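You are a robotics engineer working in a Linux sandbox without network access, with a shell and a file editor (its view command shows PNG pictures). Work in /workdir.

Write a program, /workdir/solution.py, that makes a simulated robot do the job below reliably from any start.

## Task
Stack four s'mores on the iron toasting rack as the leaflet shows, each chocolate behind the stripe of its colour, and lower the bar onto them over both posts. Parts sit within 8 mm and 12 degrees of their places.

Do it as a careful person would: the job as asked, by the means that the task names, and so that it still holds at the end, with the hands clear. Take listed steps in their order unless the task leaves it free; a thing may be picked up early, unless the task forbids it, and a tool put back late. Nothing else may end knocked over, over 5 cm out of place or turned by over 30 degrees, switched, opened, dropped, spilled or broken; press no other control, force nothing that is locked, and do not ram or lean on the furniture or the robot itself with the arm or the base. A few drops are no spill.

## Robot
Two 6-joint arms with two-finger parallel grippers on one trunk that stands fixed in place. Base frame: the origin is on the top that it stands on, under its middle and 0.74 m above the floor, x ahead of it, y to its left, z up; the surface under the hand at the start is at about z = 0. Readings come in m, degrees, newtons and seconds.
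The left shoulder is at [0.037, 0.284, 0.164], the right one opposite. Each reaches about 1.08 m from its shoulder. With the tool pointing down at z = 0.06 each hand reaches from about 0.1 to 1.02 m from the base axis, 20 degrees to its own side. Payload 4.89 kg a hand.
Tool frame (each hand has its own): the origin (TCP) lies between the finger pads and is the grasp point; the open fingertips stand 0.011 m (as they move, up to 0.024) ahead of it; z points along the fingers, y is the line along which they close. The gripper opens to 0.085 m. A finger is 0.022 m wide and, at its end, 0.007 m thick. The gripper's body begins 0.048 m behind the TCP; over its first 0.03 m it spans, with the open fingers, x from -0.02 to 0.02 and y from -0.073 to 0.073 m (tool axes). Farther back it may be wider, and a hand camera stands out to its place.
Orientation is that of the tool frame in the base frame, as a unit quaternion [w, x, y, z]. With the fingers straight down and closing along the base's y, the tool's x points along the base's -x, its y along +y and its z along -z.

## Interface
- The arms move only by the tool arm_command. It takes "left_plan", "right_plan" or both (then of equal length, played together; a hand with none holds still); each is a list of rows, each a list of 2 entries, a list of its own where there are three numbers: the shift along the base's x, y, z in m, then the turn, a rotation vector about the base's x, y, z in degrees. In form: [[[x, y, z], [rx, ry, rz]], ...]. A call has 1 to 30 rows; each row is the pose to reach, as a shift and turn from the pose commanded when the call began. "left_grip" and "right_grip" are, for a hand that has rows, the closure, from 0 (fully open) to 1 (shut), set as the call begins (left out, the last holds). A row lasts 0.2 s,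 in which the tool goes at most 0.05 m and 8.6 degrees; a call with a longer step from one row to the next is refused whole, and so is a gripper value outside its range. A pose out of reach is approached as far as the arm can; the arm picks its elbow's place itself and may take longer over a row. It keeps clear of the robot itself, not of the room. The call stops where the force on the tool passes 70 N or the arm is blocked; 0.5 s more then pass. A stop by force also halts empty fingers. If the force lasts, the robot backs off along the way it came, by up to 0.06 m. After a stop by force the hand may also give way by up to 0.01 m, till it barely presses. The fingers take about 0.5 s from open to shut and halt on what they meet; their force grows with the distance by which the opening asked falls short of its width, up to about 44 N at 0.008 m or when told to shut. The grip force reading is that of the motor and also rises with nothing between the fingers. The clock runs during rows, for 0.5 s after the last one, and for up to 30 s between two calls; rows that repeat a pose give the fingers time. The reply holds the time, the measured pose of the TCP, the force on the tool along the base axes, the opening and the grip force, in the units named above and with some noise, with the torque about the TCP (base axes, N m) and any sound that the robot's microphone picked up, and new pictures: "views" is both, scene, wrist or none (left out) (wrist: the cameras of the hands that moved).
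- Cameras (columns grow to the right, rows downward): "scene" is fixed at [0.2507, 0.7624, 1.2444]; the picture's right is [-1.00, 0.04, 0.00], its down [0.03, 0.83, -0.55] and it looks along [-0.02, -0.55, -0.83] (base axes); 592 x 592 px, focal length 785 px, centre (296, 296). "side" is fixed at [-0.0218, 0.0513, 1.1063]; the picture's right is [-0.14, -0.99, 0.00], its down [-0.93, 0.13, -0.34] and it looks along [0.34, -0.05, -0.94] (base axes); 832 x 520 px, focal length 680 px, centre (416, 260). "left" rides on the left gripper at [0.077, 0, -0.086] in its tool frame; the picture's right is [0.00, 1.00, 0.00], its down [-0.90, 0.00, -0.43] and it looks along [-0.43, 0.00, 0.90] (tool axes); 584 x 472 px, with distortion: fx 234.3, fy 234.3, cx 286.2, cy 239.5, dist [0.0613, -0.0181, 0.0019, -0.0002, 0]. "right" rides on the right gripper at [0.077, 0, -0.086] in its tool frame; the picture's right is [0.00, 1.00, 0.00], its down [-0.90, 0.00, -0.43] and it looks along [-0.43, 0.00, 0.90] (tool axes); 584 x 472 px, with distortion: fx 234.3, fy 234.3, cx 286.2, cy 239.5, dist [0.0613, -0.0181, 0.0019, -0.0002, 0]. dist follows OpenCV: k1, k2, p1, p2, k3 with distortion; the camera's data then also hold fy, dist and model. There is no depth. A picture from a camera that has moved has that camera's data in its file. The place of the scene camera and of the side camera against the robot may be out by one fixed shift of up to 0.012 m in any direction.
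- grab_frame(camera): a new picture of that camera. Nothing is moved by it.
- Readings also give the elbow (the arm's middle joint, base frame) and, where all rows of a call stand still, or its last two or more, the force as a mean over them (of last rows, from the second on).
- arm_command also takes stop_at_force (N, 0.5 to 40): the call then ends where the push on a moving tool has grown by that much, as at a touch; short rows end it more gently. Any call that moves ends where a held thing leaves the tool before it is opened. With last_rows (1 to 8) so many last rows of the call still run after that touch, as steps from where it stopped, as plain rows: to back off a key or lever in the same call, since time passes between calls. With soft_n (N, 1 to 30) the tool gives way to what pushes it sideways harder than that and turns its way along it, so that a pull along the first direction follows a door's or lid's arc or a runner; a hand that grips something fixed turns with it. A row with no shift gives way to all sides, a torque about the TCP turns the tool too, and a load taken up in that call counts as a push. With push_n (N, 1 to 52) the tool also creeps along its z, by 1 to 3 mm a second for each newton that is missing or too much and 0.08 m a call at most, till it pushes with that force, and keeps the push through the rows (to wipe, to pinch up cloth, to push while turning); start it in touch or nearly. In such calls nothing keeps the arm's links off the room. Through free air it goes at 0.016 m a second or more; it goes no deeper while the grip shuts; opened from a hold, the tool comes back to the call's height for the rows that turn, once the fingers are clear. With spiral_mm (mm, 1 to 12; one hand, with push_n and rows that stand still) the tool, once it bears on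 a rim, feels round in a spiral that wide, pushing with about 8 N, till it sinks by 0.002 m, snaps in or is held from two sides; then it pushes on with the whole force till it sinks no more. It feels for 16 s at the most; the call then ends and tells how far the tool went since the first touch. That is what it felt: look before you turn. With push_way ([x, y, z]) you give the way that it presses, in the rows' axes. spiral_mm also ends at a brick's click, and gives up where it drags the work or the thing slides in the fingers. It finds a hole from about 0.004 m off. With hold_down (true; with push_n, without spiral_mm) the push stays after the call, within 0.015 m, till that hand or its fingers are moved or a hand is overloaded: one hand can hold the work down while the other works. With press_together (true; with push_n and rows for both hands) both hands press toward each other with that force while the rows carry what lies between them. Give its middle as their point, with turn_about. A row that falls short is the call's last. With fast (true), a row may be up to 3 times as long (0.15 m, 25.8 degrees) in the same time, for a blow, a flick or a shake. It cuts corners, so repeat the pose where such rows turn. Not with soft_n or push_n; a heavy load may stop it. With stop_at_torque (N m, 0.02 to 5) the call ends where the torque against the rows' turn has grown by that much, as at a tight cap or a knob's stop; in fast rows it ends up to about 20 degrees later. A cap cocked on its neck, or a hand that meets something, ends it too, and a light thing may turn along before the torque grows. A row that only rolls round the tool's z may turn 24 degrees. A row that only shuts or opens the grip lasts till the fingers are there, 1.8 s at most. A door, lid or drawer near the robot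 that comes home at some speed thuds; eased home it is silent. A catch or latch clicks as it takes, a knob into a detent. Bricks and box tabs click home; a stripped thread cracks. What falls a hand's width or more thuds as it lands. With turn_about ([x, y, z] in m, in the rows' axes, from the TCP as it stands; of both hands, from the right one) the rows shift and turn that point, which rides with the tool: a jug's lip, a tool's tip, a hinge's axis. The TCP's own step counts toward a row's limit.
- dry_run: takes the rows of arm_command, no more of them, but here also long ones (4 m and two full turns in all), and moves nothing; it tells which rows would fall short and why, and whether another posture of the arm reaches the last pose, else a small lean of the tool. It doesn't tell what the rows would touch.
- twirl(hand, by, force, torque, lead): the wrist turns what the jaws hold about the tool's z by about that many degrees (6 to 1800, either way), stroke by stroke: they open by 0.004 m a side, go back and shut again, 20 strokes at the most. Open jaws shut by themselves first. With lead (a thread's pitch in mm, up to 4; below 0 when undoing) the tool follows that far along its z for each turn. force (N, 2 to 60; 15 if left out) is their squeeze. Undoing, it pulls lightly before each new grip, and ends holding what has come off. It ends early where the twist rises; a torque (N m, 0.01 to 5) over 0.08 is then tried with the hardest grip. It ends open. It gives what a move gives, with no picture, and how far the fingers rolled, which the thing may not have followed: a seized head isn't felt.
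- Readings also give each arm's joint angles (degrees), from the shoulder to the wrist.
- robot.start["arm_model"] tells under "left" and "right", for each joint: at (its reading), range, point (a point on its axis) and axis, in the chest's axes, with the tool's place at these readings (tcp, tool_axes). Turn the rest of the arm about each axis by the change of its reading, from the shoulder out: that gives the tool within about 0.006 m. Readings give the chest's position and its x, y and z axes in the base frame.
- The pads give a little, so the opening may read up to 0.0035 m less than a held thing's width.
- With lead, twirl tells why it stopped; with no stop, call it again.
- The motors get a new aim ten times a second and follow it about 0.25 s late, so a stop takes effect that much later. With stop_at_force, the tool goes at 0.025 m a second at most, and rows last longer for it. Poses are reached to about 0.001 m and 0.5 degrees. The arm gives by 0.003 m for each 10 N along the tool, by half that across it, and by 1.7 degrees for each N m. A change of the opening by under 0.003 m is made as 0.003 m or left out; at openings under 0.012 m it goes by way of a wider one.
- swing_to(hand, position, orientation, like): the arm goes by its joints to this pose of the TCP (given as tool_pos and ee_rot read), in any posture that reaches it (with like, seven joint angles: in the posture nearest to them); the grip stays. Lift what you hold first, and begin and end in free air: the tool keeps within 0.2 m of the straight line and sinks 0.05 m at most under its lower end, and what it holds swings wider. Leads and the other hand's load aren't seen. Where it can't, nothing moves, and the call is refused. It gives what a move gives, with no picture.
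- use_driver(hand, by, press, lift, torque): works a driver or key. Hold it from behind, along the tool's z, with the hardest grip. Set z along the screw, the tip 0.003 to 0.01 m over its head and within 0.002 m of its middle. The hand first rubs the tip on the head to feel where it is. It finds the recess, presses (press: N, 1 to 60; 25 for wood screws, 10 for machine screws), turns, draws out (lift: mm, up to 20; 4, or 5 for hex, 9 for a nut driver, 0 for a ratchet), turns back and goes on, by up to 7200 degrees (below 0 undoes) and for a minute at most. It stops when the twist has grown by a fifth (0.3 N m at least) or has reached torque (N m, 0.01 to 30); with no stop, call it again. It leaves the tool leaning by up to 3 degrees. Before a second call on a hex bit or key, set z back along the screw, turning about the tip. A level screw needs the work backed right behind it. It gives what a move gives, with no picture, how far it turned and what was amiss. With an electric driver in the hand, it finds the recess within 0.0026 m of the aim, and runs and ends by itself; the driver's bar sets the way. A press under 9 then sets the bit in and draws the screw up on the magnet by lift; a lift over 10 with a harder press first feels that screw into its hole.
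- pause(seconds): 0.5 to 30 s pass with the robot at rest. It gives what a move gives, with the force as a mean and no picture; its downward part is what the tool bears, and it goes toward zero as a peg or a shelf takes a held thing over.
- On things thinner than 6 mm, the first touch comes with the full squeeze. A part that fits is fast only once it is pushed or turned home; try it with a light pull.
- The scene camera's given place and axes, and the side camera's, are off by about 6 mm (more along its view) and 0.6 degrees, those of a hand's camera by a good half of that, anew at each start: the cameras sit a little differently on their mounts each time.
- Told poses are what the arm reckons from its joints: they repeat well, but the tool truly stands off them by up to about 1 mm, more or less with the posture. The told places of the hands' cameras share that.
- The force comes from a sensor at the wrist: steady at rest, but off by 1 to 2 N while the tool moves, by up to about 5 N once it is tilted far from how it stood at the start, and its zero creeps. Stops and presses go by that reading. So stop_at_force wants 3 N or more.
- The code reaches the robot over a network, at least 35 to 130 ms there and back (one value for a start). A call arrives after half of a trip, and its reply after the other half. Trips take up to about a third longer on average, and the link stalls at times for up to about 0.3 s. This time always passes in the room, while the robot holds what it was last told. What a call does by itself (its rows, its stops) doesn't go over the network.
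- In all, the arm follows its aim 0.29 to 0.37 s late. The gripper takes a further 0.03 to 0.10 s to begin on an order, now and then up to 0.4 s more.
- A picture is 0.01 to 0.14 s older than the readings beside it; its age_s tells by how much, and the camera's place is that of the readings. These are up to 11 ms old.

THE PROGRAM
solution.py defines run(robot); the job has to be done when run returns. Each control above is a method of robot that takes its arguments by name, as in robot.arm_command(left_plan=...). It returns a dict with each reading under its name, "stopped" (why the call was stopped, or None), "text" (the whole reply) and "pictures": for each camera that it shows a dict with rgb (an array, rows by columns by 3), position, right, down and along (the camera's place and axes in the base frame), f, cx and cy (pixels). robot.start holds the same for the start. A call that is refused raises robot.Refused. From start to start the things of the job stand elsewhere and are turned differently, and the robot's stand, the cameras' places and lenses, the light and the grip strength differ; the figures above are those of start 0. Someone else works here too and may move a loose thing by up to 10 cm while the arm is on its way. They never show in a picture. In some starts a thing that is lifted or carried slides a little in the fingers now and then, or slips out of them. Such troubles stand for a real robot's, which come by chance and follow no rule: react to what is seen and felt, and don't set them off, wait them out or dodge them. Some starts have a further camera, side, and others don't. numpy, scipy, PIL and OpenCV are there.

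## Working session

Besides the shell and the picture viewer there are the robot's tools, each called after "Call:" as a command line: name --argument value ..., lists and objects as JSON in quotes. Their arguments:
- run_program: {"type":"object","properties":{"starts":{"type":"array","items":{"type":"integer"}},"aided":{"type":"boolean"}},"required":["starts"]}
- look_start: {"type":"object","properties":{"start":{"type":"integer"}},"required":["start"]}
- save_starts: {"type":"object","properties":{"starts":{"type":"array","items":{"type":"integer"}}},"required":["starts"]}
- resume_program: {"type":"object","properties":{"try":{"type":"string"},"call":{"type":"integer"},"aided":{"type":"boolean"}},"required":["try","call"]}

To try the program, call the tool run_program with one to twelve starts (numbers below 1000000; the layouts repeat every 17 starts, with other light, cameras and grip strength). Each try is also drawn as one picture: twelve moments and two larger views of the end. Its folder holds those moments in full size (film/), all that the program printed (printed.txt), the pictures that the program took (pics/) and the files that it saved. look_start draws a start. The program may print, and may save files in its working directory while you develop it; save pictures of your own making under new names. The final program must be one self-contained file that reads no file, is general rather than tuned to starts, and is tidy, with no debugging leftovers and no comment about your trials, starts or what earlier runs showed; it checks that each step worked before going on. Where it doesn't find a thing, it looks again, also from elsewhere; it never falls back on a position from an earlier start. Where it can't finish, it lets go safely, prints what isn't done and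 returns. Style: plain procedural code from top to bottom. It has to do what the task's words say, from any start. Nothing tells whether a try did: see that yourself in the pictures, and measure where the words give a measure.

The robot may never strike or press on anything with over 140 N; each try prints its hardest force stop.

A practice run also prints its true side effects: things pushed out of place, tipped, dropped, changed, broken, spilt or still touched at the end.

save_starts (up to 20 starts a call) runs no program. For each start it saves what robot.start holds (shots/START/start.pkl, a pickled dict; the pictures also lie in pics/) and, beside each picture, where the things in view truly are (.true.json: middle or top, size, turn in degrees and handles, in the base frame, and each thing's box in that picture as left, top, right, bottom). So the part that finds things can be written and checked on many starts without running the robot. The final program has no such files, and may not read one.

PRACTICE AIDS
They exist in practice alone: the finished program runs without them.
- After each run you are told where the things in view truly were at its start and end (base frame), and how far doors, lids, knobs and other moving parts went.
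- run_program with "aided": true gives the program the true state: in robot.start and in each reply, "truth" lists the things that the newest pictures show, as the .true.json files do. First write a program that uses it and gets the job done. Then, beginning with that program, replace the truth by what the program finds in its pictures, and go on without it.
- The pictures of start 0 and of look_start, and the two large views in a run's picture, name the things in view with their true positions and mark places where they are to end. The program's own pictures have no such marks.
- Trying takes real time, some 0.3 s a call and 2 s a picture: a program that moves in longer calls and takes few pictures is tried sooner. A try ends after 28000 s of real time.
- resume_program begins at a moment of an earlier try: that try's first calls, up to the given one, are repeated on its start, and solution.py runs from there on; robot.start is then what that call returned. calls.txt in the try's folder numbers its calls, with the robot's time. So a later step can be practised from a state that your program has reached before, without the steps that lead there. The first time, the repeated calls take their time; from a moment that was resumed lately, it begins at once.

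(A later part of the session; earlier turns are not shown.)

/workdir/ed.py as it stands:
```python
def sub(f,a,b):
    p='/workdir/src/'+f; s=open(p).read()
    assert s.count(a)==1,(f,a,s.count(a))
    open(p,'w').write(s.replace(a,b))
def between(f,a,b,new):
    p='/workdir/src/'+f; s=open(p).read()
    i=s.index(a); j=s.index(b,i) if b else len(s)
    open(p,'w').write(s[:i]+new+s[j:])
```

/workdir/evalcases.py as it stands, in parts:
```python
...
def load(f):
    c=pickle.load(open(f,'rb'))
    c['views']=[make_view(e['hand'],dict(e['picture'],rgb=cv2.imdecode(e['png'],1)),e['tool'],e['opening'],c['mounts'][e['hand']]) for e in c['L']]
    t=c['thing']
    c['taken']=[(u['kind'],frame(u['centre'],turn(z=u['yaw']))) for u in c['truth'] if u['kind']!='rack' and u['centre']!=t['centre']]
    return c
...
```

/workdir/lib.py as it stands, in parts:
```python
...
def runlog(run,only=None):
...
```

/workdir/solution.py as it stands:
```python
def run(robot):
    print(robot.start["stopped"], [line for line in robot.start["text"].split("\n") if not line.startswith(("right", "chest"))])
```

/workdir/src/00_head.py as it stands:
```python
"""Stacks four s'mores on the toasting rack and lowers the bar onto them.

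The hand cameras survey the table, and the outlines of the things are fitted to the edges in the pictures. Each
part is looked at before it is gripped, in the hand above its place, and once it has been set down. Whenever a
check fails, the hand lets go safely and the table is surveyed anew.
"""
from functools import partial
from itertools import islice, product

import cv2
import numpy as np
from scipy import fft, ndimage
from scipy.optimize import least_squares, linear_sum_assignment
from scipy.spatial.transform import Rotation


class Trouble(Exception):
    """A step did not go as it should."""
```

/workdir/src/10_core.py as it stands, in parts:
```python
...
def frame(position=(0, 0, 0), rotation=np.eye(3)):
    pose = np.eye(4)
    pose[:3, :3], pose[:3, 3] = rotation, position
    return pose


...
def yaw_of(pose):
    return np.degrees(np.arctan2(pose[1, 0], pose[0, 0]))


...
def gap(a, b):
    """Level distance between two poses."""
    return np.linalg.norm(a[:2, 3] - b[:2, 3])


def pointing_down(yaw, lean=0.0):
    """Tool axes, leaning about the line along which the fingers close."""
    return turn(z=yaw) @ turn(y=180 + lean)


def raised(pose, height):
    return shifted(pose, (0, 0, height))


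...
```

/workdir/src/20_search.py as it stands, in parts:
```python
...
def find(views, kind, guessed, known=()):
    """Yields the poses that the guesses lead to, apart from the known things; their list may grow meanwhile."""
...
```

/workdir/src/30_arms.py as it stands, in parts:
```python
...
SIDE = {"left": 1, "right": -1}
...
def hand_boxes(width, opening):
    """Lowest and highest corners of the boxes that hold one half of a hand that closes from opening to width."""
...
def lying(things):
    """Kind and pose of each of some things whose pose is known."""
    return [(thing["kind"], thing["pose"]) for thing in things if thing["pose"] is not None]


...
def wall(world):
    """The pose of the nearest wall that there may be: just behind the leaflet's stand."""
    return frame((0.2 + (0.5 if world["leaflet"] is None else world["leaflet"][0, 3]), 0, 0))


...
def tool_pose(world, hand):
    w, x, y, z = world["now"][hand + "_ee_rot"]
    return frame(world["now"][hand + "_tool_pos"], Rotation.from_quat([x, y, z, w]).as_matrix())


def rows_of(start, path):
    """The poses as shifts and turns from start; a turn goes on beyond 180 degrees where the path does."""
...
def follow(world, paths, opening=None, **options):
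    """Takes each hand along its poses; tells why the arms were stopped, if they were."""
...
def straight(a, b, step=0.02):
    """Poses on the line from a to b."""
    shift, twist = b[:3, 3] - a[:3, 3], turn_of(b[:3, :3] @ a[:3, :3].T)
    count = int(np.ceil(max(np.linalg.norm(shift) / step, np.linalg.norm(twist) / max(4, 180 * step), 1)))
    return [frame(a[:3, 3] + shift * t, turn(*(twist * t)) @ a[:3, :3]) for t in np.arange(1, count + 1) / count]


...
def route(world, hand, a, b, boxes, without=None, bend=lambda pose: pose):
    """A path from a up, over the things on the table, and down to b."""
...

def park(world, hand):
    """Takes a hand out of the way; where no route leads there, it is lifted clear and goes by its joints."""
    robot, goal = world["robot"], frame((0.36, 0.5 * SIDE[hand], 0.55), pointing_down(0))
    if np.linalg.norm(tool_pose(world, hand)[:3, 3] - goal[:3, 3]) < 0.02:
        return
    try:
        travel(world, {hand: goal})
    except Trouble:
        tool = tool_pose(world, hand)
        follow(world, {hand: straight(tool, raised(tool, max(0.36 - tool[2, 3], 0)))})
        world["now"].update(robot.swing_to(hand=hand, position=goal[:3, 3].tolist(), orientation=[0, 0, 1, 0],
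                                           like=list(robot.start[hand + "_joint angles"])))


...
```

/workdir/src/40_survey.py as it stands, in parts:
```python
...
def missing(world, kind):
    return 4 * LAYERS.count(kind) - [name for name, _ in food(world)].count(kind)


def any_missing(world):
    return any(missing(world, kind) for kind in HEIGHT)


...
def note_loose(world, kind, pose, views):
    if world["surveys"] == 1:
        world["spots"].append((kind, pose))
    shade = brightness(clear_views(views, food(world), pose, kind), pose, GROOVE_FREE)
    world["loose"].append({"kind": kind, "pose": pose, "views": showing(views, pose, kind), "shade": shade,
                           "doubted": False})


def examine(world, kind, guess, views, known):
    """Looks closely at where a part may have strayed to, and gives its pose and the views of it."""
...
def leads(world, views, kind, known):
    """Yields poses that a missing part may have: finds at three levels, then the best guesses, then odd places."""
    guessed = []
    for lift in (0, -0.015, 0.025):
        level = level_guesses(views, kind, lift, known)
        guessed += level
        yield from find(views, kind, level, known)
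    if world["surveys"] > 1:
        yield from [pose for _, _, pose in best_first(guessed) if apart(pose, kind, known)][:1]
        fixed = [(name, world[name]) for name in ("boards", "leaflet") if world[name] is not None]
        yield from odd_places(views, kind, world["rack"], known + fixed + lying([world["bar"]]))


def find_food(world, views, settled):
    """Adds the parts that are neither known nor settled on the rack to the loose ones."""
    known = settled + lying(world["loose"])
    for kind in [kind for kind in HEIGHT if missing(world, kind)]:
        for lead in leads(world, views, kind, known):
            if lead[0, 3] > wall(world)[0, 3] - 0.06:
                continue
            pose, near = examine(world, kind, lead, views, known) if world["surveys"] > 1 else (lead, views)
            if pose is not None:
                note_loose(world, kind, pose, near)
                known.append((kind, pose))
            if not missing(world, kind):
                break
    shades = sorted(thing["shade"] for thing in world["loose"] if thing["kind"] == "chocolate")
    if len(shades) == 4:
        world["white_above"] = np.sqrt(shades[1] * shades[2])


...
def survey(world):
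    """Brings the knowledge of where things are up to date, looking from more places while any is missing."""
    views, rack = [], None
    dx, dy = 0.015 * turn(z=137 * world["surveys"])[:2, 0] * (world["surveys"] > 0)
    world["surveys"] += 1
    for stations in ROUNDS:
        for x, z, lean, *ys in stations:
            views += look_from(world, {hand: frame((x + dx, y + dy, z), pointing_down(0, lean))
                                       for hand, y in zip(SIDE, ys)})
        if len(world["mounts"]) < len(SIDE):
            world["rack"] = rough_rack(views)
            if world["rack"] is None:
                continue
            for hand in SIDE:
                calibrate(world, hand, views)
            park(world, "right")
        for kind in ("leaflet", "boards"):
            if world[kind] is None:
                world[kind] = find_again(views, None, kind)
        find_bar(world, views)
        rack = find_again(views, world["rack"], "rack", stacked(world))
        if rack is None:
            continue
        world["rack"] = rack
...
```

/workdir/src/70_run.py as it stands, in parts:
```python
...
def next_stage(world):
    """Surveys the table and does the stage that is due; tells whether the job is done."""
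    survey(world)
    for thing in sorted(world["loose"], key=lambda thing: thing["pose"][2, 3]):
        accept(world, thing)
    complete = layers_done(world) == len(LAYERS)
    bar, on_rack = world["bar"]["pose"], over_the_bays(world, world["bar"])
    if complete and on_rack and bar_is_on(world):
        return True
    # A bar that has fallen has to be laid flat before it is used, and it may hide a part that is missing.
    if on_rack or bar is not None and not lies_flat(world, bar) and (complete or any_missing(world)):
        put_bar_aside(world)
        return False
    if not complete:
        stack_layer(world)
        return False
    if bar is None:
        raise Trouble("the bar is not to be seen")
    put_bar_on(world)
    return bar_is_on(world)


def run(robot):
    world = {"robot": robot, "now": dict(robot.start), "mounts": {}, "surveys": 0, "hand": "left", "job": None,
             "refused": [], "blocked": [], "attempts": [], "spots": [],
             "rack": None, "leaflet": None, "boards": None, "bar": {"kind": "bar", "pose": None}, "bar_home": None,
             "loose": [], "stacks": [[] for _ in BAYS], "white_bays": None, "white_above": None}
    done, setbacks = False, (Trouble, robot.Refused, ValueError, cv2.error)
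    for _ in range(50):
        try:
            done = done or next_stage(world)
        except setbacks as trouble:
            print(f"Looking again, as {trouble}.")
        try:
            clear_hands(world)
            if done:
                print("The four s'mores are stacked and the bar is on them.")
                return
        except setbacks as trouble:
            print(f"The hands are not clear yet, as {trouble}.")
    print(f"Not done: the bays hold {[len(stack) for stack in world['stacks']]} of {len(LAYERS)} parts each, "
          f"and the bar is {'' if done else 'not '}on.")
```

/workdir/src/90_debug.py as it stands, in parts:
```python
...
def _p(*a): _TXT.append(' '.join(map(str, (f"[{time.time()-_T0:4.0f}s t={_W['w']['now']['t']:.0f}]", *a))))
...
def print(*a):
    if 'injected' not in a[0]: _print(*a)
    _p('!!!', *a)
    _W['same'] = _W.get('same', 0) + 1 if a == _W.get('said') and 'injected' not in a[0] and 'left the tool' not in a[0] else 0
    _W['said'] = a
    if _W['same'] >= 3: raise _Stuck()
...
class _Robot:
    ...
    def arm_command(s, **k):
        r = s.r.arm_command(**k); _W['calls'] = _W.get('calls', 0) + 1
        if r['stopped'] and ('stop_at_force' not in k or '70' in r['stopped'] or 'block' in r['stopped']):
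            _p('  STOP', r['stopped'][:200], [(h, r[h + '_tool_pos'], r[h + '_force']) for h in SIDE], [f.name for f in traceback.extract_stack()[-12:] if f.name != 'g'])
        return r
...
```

View /workdir/v/a.png

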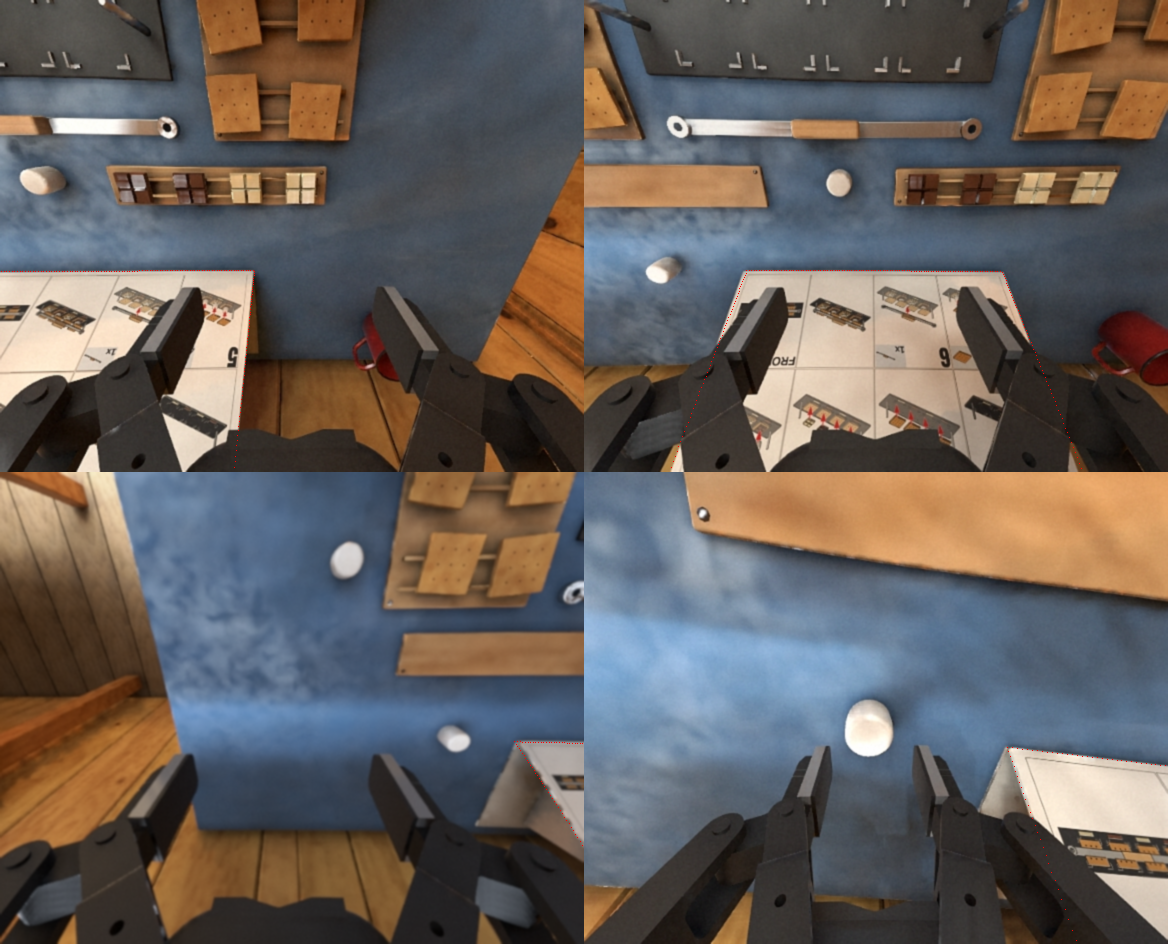

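Call:
resume_program --try "028_start159" --call 179

```text
start 159: the program ran to its end; ended at 460 s after 0 calls; force stops 0; side effects: none; picture: runs/040_start159/film.png
truly, at the start (base frame, m): iron toasting rack middle [0.266, 0.096, 0.038], turned -91.0 degrees; graham cracker middle [0.339, 0.362, 0.018], turned -87.0 degrees; graham cracker middle [0.347, 0.452, 0.018], turned -93.0 degrees; graham cracker middle [0.262, 0.364, 0.018], turned -80.0 degrees; graham cracker middle [0.255, 0.46, 0.018], turned -90.0 degrees; graham cracker middle [0.336, -0.162, 0.018], turned -84.0 degrees; graham cracker middle [0.334, -0.24, 0.018], turned -93.0 degrees; graham cracker middle [0.254, -0.173, 0.018], turned -86.0 degrees; graham cracker middle [0.255, -0.267, 0.018], turned -98.0 degrees; milk chocolate square middle [0.435, 0.22, 0.019], turned -90.0 degrees; white chocolate square middle [0.435, 0.367, 0.019], turned -90.0 degrees; milk chocolate square middle [0.435, 0.294, 0.019], turned -90.0 degrees; white chocolate square middle [0.435, 0.44, 0.019], turned -90.0 degrees; marshmallow middle [0.17, 0.054, 0.015], turned -43.0 degrees; marshmallow middle [0.426, 0.109, 0.015], turned -178.0 degrees; marshmallow middle [0.56, -0.164, 0.015], turned 5.0 degrees
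truly, at the end (base frame, m): iron toasting rack middle [0.266, 0.096, 0.038], turned -91.0 degrees; graham cracker middle [0.269, -0.024, 0.009], turned 178.0 degrees; graham cracker middle [0.272, 0.216, 0.009], turned 89.0 degrees; graham cracker middle [0.262, 0.364, 0.018], turned -80.0 degrees; graham cracker middle [0.255, 0.46, 0.018], turned -90.0 degrees; graham cracker middle [0.336, -0.162, 0.018], turned -84.0 degrees; graham cracker middle [0.272, 0.136, 0.009], turned -91.0 degrees; graham cracker middle [0.27, 0.056, 0.009], turned 0.0 degrees; graham cracker middle [0.255, -0.267, 0.018], turned -98.0 degrees; milk chocolate square middle [0.271, 0.057, 0.016], turned 179.0 degrees; white chocolate square middle [0.27, -0.023, 0.016], turned 179.0 degrees; milk chocolate square middle [0.273, 0.215, 0.016], turned 0.0 degrees; white chocolate square middle [0.273, 0.137, 0.016], turned 179.0 degrees; marshmallow middle [0.17, 0.054, 0.015], turned -43.0 degrees; marshmallow middle [0.27, 0.056, 0.035], turned 90.0 degrees; marshmallow middle [0.56, -0.164, 0.015], turned 5.0 degrees
None ['t: 460.4', 'left_tool_pos: [0.2697, 0.0548, 0.0936]', 'left_ee_rot: [-0.002, 0.713, 0.701, 0.001]', 'left_force: [-0.3, -0.2, 0.0]', 'left_mean force: [-0.42, -0.08, 0.33]', 'left_wrist_torque: [0.01, -0.01, 0.0]', 'left_grip_width: 0.0444', 'left_grasp_force: 0.0', 'left_joint angles: [41.7, 0.1, 0.0, 130.0, 129.9, 90.2, -49.3]', 'left_elbow: [0.0562, 0.4141, 0.589]', "left joints allow a turn about the tool's z of: [120.0, -220.0]"]
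```

Call:
resume_program --try "028_start159" --call 183

```text
start 159: the program ran to its end; ended at 469 s after 0 calls; force stops 0; side effects: none; picture: runs/041_start159/film.png
truly, at the start (base frame, m): iron toasting rack middle [0.266, 0.096, 0.038], turned -91.0 degrees; graham cracker middle [0.339, 0.362, 0.018], turned -87.0 degrees; graham cracker middle [0.347, 0.452, 0.018], turned -93.0 degrees; graham cracker middle [0.262, 0.364, 0.018], turned -80.0 degrees; graham cracker middle [0.255, 0.46, 0.018], turned -90.0 degrees; graham cracker middle [0.336, -0.162, 0.018], turned -84.0 degrees; graham cracker middle [0.334, -0.24, 0.018], turned -93.0 degrees; graham cracker middle [0.254, -0.173, 0.018], turned -86.0 degrees; graham cracker middle [0.255, -0.267, 0.018], turned -98.0 degrees; milk chocolate square middle [0.435, 0.22, 0.019], turned -90.0 degrees; white chocolate square middle [0.435, 0.367, 0.019], turned -90.0 degrees; milk chocolate square middle [0.435, 0.294, 0.019], turned -90.0 degrees; white chocolate square middle [0.435, 0.44, 0.019], turned -90.0 degrees; marshmallow middle [0.17, 0.054, 0.015], turned -43.0 degrees; marshmallow middle [0.426, 0.109, 0.015], turned -178.0 degrees; marshmallow middle [0.56, -0.164, 0.015], turned 5.0 degrees
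truly, at the end (base frame, m): iron toasting rack middle [0.266, 0.096, 0.038], turned -91.0 degrees; graham cracker middle [0.269, -0.024, 0.009], turned 178.0 degrees; graham cracker middle [0.272, 0.216, 0.009], turned 89.0 degrees; graham cracker middle [0.262, 0.364, 0.018], turned -80.0 degrees; graham cracker middle [0.255, 0.46, 0.018], turned -90.0 degrees; graham cracker middle [0.336, -0.162, 0.018], turned -84.0 degrees; graham cracker middle [0.272, 0.136, 0.009], turned -91.0 degrees; graham cracker middle [0.27, 0.056, 0.009], turned 0.0 degrees; graham cracker middle [0.255, -0.267, 0.018], turned -98.0 degrees; milk chocolate square middle [0.271, 0.057, 0.016], turned 179.0 degrees; white chocolate square middle [0.27, -0.023, 0.016], turned 179.0 degrees; milk chocolate square middle [0.273, 0.216, 0.016], turned 0.0 degrees; white chocolate square middle [0.273, 0.137, 0.016], turned 179.0 degrees; marshmallow middle [0.17, 0.054, 0.015], turned -43.0 degrees; marshmallow middle [0.27, 0.055, 0.035], turned 90.0 degrees; marshmallow middle [0.56, -0.164, 0.015], turned 5.0 degrees
None ['t: 468.9', 'left_tool_pos: [0.5585, -0.1644, 0.0756]', 'left_ee_rot: [0.002, -0.01, 1.0, 0.003]', 'left_force: [-0.7, -0.3, 0.8]', 'left_mean force: [-0.29, -0.22, 0.38]', 'left_wrist_torque: [0.05, -0.08, 0.02]', 'left_grip_width: 0.0444', 'left_grasp_force: 0.0', 'left_joint angles: [39.6, 44.0, 0.0, 68.8, 112.8, 90.4, 40.7]', 'left_elbow: [0.2832, 0.2261, 0.47]', "left joints allow a turn about the tool's z of: [210.0, -130.0]", 'stops so far: 1, the hardest at 70 N']
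```

```bash
cd /workdir && cat > /tmp/a.py <<'EOF'
from lib import *
V,w=runlog('029_start159',only=lambda i,e: False)
def P(p,q): return frame(p,Rotation.from_quat([*q[1:],q[0]]).as_matrix())
a=P([0.2697, 0.0548, 0.0936],[-0.002, 0.713, 0.701, 0.001]); b=frame([0.5585, -0.1644, 0.0756],pointing_down(1.15))
print(yaw_of(b), yaw_of(P([0.5585, -0.1644, 0.0756],[0.002, -0.01, 1.0, 0.003])))
w['stacks']=[s[:3 if i==2 else 2] for i,s in enumerate(w['stacks'])]
w['loose']=[{'kind':'marshmallow','pose':frame(p)} for p in ((0.168,0.054,0.015),(0.558,-0.164,0.015),(0.328,-0.353,0.015))]
w['bar']={'kind':'bar','pose':w['bar_home']}
path=route(w,'left',a,b,hand_boxes(0.03,WIDE_OPEN)); path+=path[-1:]*2
print(len(path),[round(p[2,3]*1e3) for p in path])
rows=rows_of(a,path)
open('solution.py','w').write(f'''ROWS = {rows!r}
def run(robot):
    r = robot.arm_command(left_plan=ROWS, left_grip=1 - 0.044 / 0.085)
    print(r["stopped"], [line for line in r["text"].split("\\n") if not line.startswith(("right", "chest"))])
''')
EOF
python3 - < /tmp/a.py
```

```text
-178.85 -178.85481567289094
23 [100, 100, 100, 100, 100, 100, 100, 100, 100, 100, 100, 100, 100, 100, 100, 100, 100, 100, 100, 88, 76, 76, 76]
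```

Call:
resume_program --try "028_start159" --call 182

```text
start 159: the program ran to its end; ended at 469 s after 1 calls; force stops 0; side effects: none; picture: runs/042_start159/film.png
truly, at the start (base frame, m): iron toasting rack middle [0.266, 0.096, 0.038], turned -91.0 degrees; graham cracker middle [0.339, 0.362, 0.018], turned -87.0 degrees; graham cracker middle [0.347, 0.452, 0.018], turned -93.0 degrees; graham cracker middle [0.262, 0.364, 0.018], turned -80.0 degrees; graham cracker middle [0.255, 0.46, 0.018], turned -90.0 degrees; graham cracker middle [0.336, -0.162, 0.018], turned -84.0 degrees; graham cracker middle [0.334, -0.24, 0.018], turned -93.0 degrees; graham cracker middle [0.254, -0.173, 0.018], turned -86.0 degrees; graham cracker middle [0.255, -0.267, 0.018], turned -98.0 degrees; milk chocolate square middle [0.435, 0.22, 0.019], turned -90.0 degrees; white chocolate square middle [0.435, 0.367, 0.019], turned -90.0 degrees; milk chocolate square middle [0.435, 0.294, 0.019], turned -90.0 degrees; white chocolate square middle [0.435, 0.44, 0.019], turned -90.0 degrees; marshmallow middle [0.17, 0.054, 0.015], turned -43.0 degrees; marshmallow middle [0.426, 0.109, 0.015], turned -178.0 degrees; marshmallow middle [0.56, -0.164, 0.015], turned 5.0 degrees
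truly, at the end (base frame, m): iron toasting rack middle [0.266, 0.096, 0.038], turned -91.0 degrees; graham cracker middle [0.269, -0.024, 0.009], turned 178.0 degrees; graham cracker middle [0.272, 0.216, 0.009], turned 89.0 degrees; graham cracker middle [0.262, 0.364, 0.018], turned -80.0 degrees; graham cracker middle [0.255, 0.46, 0.018], turned -90.0 degrees; graham cracker middle [0.336, -0.162, 0.018], turned -84.0 degrees; graham cracker middle [0.272, 0.136, 0.009], turned -91.0 degrees; graham cracker middle [0.27, 0.056, 0.009], turned 0.0 degrees; graham cracker middle [0.255, -0.267, 0.018], turned -98.0 degrees; milk chocolate square middle [0.271, 0.057, 0.016], turned 179.0 degrees; white chocolate square middle [0.27, -0.023, 0.016], turned 179.0 degrees; milk chocolate square middle [0.273, 0.215, 0.016], turned 0.0 degrees; white chocolate square middle [0.273, 0.137, 0.016], turned 179.0 degrees; marshmallow middle [0.17, 0.054, 0.015], turned -43.0 degrees; marshmallow middle [0.27, 0.056, 0.035], turned 90.0 degrees; marshmallow middle [0.56, -0.164, 0.015], turned 5.0 degrees
None ['t: 469.1', 'left_tool_pos: [0.5589, -0.1642, 0.0755]', 'left_ee_rot: [-0.001, -0.006, 1.0, -0.001]', 'left_force: [-0.4, -0.4, 0.6]', 'left_mean force: [-0.41, -0.31, 0.41]', 'left_wrist_torque: [0.06, -0.03, 0.01]', 'left_grip_width: 0.0444', 'left_grasp_force: 0.1', 'left_joint angles: [39.4, 44.0, 0.0, 68.8, 112.7, 89.9, 40.2]', 'left_elbow: [0.2841, 0.227, 0.4701]', "left joints allow a turn about the tool's z of: [210.0, -130.0]"]
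```

```bash
cd /workdir && grep -h "lowered: left" runs/02[3-9]*/log.txt | awk '{for(i=1;i<=NF;i++) if($i=="left"){v=$(i+1)}; if (v+0>2.5 || v+0<-2.5) print}' | cut -c1-200 | awk 'NR%3==0' | head -30; cat > /tmp/a.py <<'EOF'
import json,glob,numpy as np
xs=[]
for f in glob.glob('/workdir/runs/*/pics/000_left.json')+glob.glob('/workdir/runs/*/pics/000_right.json')+glob.glob('/workdir/shots/*/pics/000_[lr]*t.json'):
    j=json.load(open(f)); xs.append(j['position'])
xs=np.unique(np.array(xs),axis=0); print(len(xs), xs.min(0)+[0.077,0,-0.086], xs.max(0)+[0.077,0,-0.086]); print(np.sort(xs[:,0])[-12:]+0.077)
EOF
python3 - < /tmp/a.py; sed -n 200,232p runs/029_start159/calls.txt | tr '\n' ';'
```

```text
[2496s t=1827]   lowered: left 18.7 stopped in row 15 (left hand): the force on the tool changed off [ 0.2  0.  18.7] F [0.6, -0.1, 0.2] T [0.02, 0.08, 0.05]
[1099s t=591]   lowered: left 4.1 stopped in row 26 (left hand): the force on the tool changed off [-0.  -0.5  4.1] F [0.0, -0.2, 0.6] T [0.03, 0.03, 0.03]
[1488s t=902]   lowered: left 3.5 stopped in row 26 (left hand): the force on the tool changed off [-0.2 -0.2  3.5] F [-0.3, 0.0, 0.7] T [0.0, -0.03, 0.02]
[ 276s t=148]   lowered: left 3.1 stopped in row 23 (right hand): the force on the tool change off [0.  0.6 3.1] F [0.8, -0.4, 1.2] T [0.07, 0.09, -0.01]
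[ 758s t=716]   lowered: left 3.0 stopped in row 23 (right hand): the force on the tool change off [ 0.6 -0.1  3. ] F [0.2, -0.7, 1.1] T [0.02, 0.05, 0.03]
84 [ 0.3165 -0.3885  0.2513] [0.673  0.7893 0.3554]
[0.594  0.5962 0.5964 0.605  0.6086 0.6111 0.6131 0.6153 0.6223 0.6619
 0.6631 0.673 ]
200 504.4 s dry_run;201 507.8 s arm_command;202 509.1 s arm_command;203 510.4 s arm_command;204 510.4 s grab_frame;205 516.4 s arm_command;206 516.5 s grab_frame;207 517.9 s arm_command;208 521.8 s arm_command;209 521.9 s grab_frame;210 527.6 s arm_command;211 528.9 s arm_command;212 530.8 s arm_command;213 530.8 s grab_frame;214 532.2 s dry_run;215 532.3 s dry_run;216 538.0 s arm_command;217 539.3 s arm_command;218 540.6 s arm_command;219 541.9 s arm_command;220 543.2 s arm_command;221 543.2 s grab_frame;222 546.4 s arm_command;223 552.9 s arm_command;224 556.8 s arm_command;225 562.1 s arm_command;226 562.2 s grab_frame;227 562.3 s grab_frame;228 566.1 s arm_command;229 566.2 s grab_frame;230 566.3 s grab_frame;231 569.5 s arm_command;232 569.6 s grab_frame;
```

```bash
cd /workdir && cat > solution.py <<'EOF'
def run(robot):
    print(robot.start["stopped"], [line for line in robot.start["text"].split("\n") if not line.startswith(("right", "chest"))])
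EOF
cat > /tmp/a.py <<'EOF'
from ed import *
sub("30_arms.py", '''    """The pose of the nearest wall that there may be: just behind the leaflet's stand."""
    return frame((0.2 + (0.5 if world["leaflet"] is None else world["leaflet"][0, 3]), 0, 0))
''', '''    """The pose of the nearest wall that there may be, just behind the leaflet's stand; None till that is seen."""
    return None if world["leaflet"] is None else frame((world["leaflet"][0, 3] + 0.2, 0, 0))
''')
sub("30_arms.py", '''def park(world, hand):''', '''def rise(world, hand):
    """Lifts a hand straight up above all that stands on the table."""
    tool = tool_pose(world, hand)
    follow(world, {hand: straight(tool, raised(tool, max(0.36 - tool[2, 3], 0)))})


def park(world, hand):''')
sub("30_arms.py", '''        tool = tool_pose(world, hand)
        follow(world, {hand: straight(tool, raised(tool, max(0.36 - tool[2, 3], 0)))})
        world["now"].update(robot.swing_to(''', '''        rise(world, hand)
        world["now"].update(robot.swing_to(''')
sub("40_survey.py", '''    if world["surveys"] == 1:
        world["spots"]''', '''    if world["untouched"]:
        world["spots"]''')
sub("40_survey.py", '''    if world["surveys"] > 1:
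        yield from [pose''', '''    if not world["untouched"]:
        yield from [pose''')
sub("40_survey.py", '''    known = settled + lying(world["loose"])
    for kind in [kind for kind in HEIGHT if missing(world, kind)]:
        for lead in leads(world, views, kind, known):
            if lead[0, 3] > wall(world)[0, 3] - 0.06:
                continue
            pose, near = examine(world, kind, lead, views, known) if world["surveys"] > 1 else (lead, views)
''', '''    known, back = settled + lying(world["loose"]), 0.7 if wall(world) is None else wall(world)[0, 3]
    for kind in [kind for kind in HEIGHT if missing(world, kind)]:
        for lead in leads(world, views, kind, known):
            # As the table was laid, no part lies on another.
            if lead[0, 3] > back - 0.06 or world["untouched"] and any(gap(lead, other) < 0.024 for _, other in known):
                continue
            pose, near = (lead, views) if world["untouched"] else examine(world, kind, lead, views, known)
''')
sub("40_survey.py", '''any_missing(world)):
            return
    if rack is None:
        raise Trouble("the rack is not to be seen")''', '''any_missing(world)):
            break
    if rack is None:
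        raise Trouble("the rack is not to be seen")
    world["untouched"] = False''')
sub("40_survey.py", '''    world["surveys"] += 1
''', '''    world["surveys"] += 1
    for hand in SIDE if world["untouched"] else ():
        rise(world, hand)
''')
sub("70_run.py", '''"surveys": 0, "hand": "left", "job": None,
             "refused": [], "blocked": [], "attempts": [], "spots": [],''', '''"hand": "left", "job": None,
             "surveys": 0, "untouched": True, "refused": [], "blocked": [], "attempts": [], "spots": [],''')
EOF
python3 - < /tmp/a.py; grep -n "untouched\|surveys" src/*.py
```

```text
src/40_survey.py:101:    if world["untouched"]:
src/40_survey.py:127:    if not world["untouched"]:
src/40_survey.py:139:            if lead[0, 3] > back - 0.06 or world["untouched"] and any(gap(lead, other) < 0.024 for _, other in known):
src/40_survey.py:141:            pose, near = (lead, views) if world["untouched"] else examine(world, kind, lead, views, known)
src/40_survey.py:192:    dx, dy = 0.015 * turn(z=137 * world["surveys"])[:2, 0] * (world["surveys"] > 0)
src/40_survey.py:193:    world["surveys"] += 1
src/40_survey.py:194:    for hand in SIDE if world["untouched"] else ():
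src/40_survey.py:222:    world["untouched"] = False
src/70_run.py:45:             "surveys": 0, "untouched": True, "refused": [], "blocked": [], "attempts": [], "spots": [],
```

Call:
resume_program --try "029_start159" --call 222

```text
start 159: the program ran to its end; ended at 546 s after 0 calls; force stops 0; side effects: none; picture: runs/043_start159/film.png
truly, at the start (base frame, m): iron toasting rack middle [0.266, 0.096, 0.038], turned -91.0 degrees; graham cracker middle [0.339, 0.362, 0.018], turned -87.0 degrees; graham cracker middle [0.347, 0.452, 0.018], turned -93.0 degrees; graham cracker middle [0.262, 0.364, 0.018], turned -80.0 degrees; graham cracker middle [0.255, 0.46, 0.018], turned -90.0 degrees; graham cracker middle [0.336, -0.162, 0.018], turned -84.0 degrees; graham cracker middle [0.334, -0.24, 0.018], turned -93.0 degrees; graham cracker middle [0.254, -0.173, 0.018], turned -86.0 degrees; graham cracker middle [0.255, -0.267, 0.018], turned -98.0 degrees; milk chocolate square middle [0.435, 0.22, 0.019], turned -90.0 degrees; white chocolate square middle [0.435, 0.367, 0.019], turned -90.0 degrees; milk chocolate square middle [0.435, 0.294, 0.019], turned -90.0 degrees; white chocolate square middle [0.435, 0.44, 0.019], turned -90.0 degrees; marshmallow middle [0.17, 0.054, 0.015], turned -43.0 degrees; marshmallow middle [0.426, 0.109, 0.015], turned -178.0 degrees; marshmallow middle [0.56, -0.164, 0.015], turned 5.0 degrees
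truly, at the end (base frame, m): iron toasting rack middle [0.266, 0.096, 0.038], turned -91.0 degrees; graham cracker middle [0.339, 0.362, 0.018], turned -87.0 degrees; graham cracker middle [0.274, 0.216, 0.009], turned -90.0 degrees; graham cracker middle [0.262, 0.364, 0.018], turned -80.0 degrees; graham cracker middle [0.255, 0.46, 0.018], turned -90.0 degrees; graham cracker middle [0.27, -0.024, 0.009], turned 88.0 degrees; graham cracker middle [0.272, 0.136, 0.009], turned -1.0 degrees; graham cracker middle [0.27, 0.055, 0.009], turned 0.0 degrees; graham cracker middle [0.255, -0.267, 0.018], turned -98.0 degrees; milk chocolate square middle [0.273, 0.216, 0.016], turned -1.0 degrees; white chocolate square middle [0.272, 0.136, 0.016], turned 179.0 degrees; milk chocolate square middle [0.271, 0.057, 0.016], turned 180.0 degrees; white chocolate square middle [0.272, -0.025, 0.016], turned 179.0 degrees; marshmallow middle [0.272, 0.217, 0.035], turned -18.0 degrees; marshmallow middle [0.269, 0.056, 0.035], turned -80.0 degrees; marshmallow middle [0.268, -0.022, 0.035], turned 87.0 degrees
None ['t: 546.4', 'left_tool_pos: [0.3275, -0.3539, 0.0601]', 'left_ee_rot: [0.003, 0.014, 1.0, 0.0]', 'left_force: [-0.5, -0.2, 0.4]', 'left_wrist_torque: [0.05, -0.03, -0.01]', 'left_grip_width: 0.044', 'left_grasp_force: 0.0', 'left_joint angles: [61.6, 52.1, 0.0, 56.2, 108.4, 90.2, 60.0]', 'left_elbow: [0.2129, 0.122, 0.4249]', 'left hand out of reach, approached as far as the arm can: row 11 (row 11: the arm would meet the other arm; short by 0.004 m and 0.0 degrees)', "left joints allow a turn about the tool's z of: [230.0, -110.0]"]
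```

```bash
cd /workdir && cat > /tmp/a.py <<'EOF'
from ed import *
sub("40_survey.py", '''    for hand in SIDE if world["untouched"] else ():
        rise(world, hand)
''', '')
sub("70_run.py", '''    for _ in range(50):''', '''    for hand in SIDE:
        rise(world, hand)
    for _ in range(50):''')
sub("40_survey.py", '''def find_food(world, views, settled):''', '''def plausible(world, pose, known):
    """Whether a part can lie there: in front of the wall and, as long as nothing was moved, on no other part."""
    back = 0.7 if world["leaflet"] is None else wall(world)[0, 3]
    piled = any(gap(pose, other) < 0.024 for _, other in known)
    return pose[0, 3] < back - 0.06 and not (piled and world["untouched"])


def find_food(world, views, settled):''')
sub("40_survey.py", '''    known, back = settled + lying(world["loose"]), 0.7 if wall(world) is None else wall(world)[0, 3]
''', '''    known = settled + lying(world["loose"])
''')
sub("40_survey.py", '''            # As the table was laid, no part lies on another.
            if lead[0, 3] > back - 0.06 or world["untouched"] and any(gap(lead, other) < 0.024 for _, other in known):
''', '''            if not plausible(world, lead, known):
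''')
sub("00_head.py", '''    """A step did not go as it should."""
''', '''    """A step did not go as it should."""

''')
s=open('/workdir/src/10_core.py').read()
if not s.startswith('\n\n'): open('/workdir/src/10_core.py','w').write('\n\n'+s.lstrip('\n'))
sub("90_debug.py", """        if r['stopped'] and (""", """        if 'stops so far' in r['text'] and r['text'].split('stops so far')[1] != _W.get('stops'):
            _W['stops'] = r['text'].split('stops so far')[1]; _p('  FORCE', r['text'], k)
        if 'out of reach' in r['text']: _p('  SHORT', r['text'][r['text'].find('out of reach'):][:200])
        if r['stopped'] and (""")
EOF
python3 - < /tmp/a.py; ./build.sh final; awk 'length > 120 {print FILENAME": "FNR": "length}' solution.py; grep -n -B3 "^# -----" solution.py | cut -c1-60 | head -40; ./build.sh
```

```text
1782 solution.py
18-    """A step did not go as it should."""
19-
20-
21:# -------------------------------------------------------
--
84-}
85-
86-
87:# -------------------------------------------------------
--
156-                     [0.0242, 0.0231, 0.0215, 0.0191, 0.
157-
158-
159:# ------------------------------------------------------
--
287-    return nudged(pose, spread @ d)
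288-
289-
290:# ------------------------------------------------------
--
640-                if sample(view["free"], at).min() > 0.99
641-
642-
643:# ------------------------------------------------------
--
759-    return bool(((height > 0) & (reach < WIDTH[kind] / 2
760-
761-
762:# ------------------------------------------------------
--
947-    return world["now"][hand + "_grip_width"]
948-
949-
950:# ------------------------------------------------------
--
1173-    world["untouched"] = False
1174-
1175-
1176:# -----------------------------------------------------
--
1910 solution.py
```

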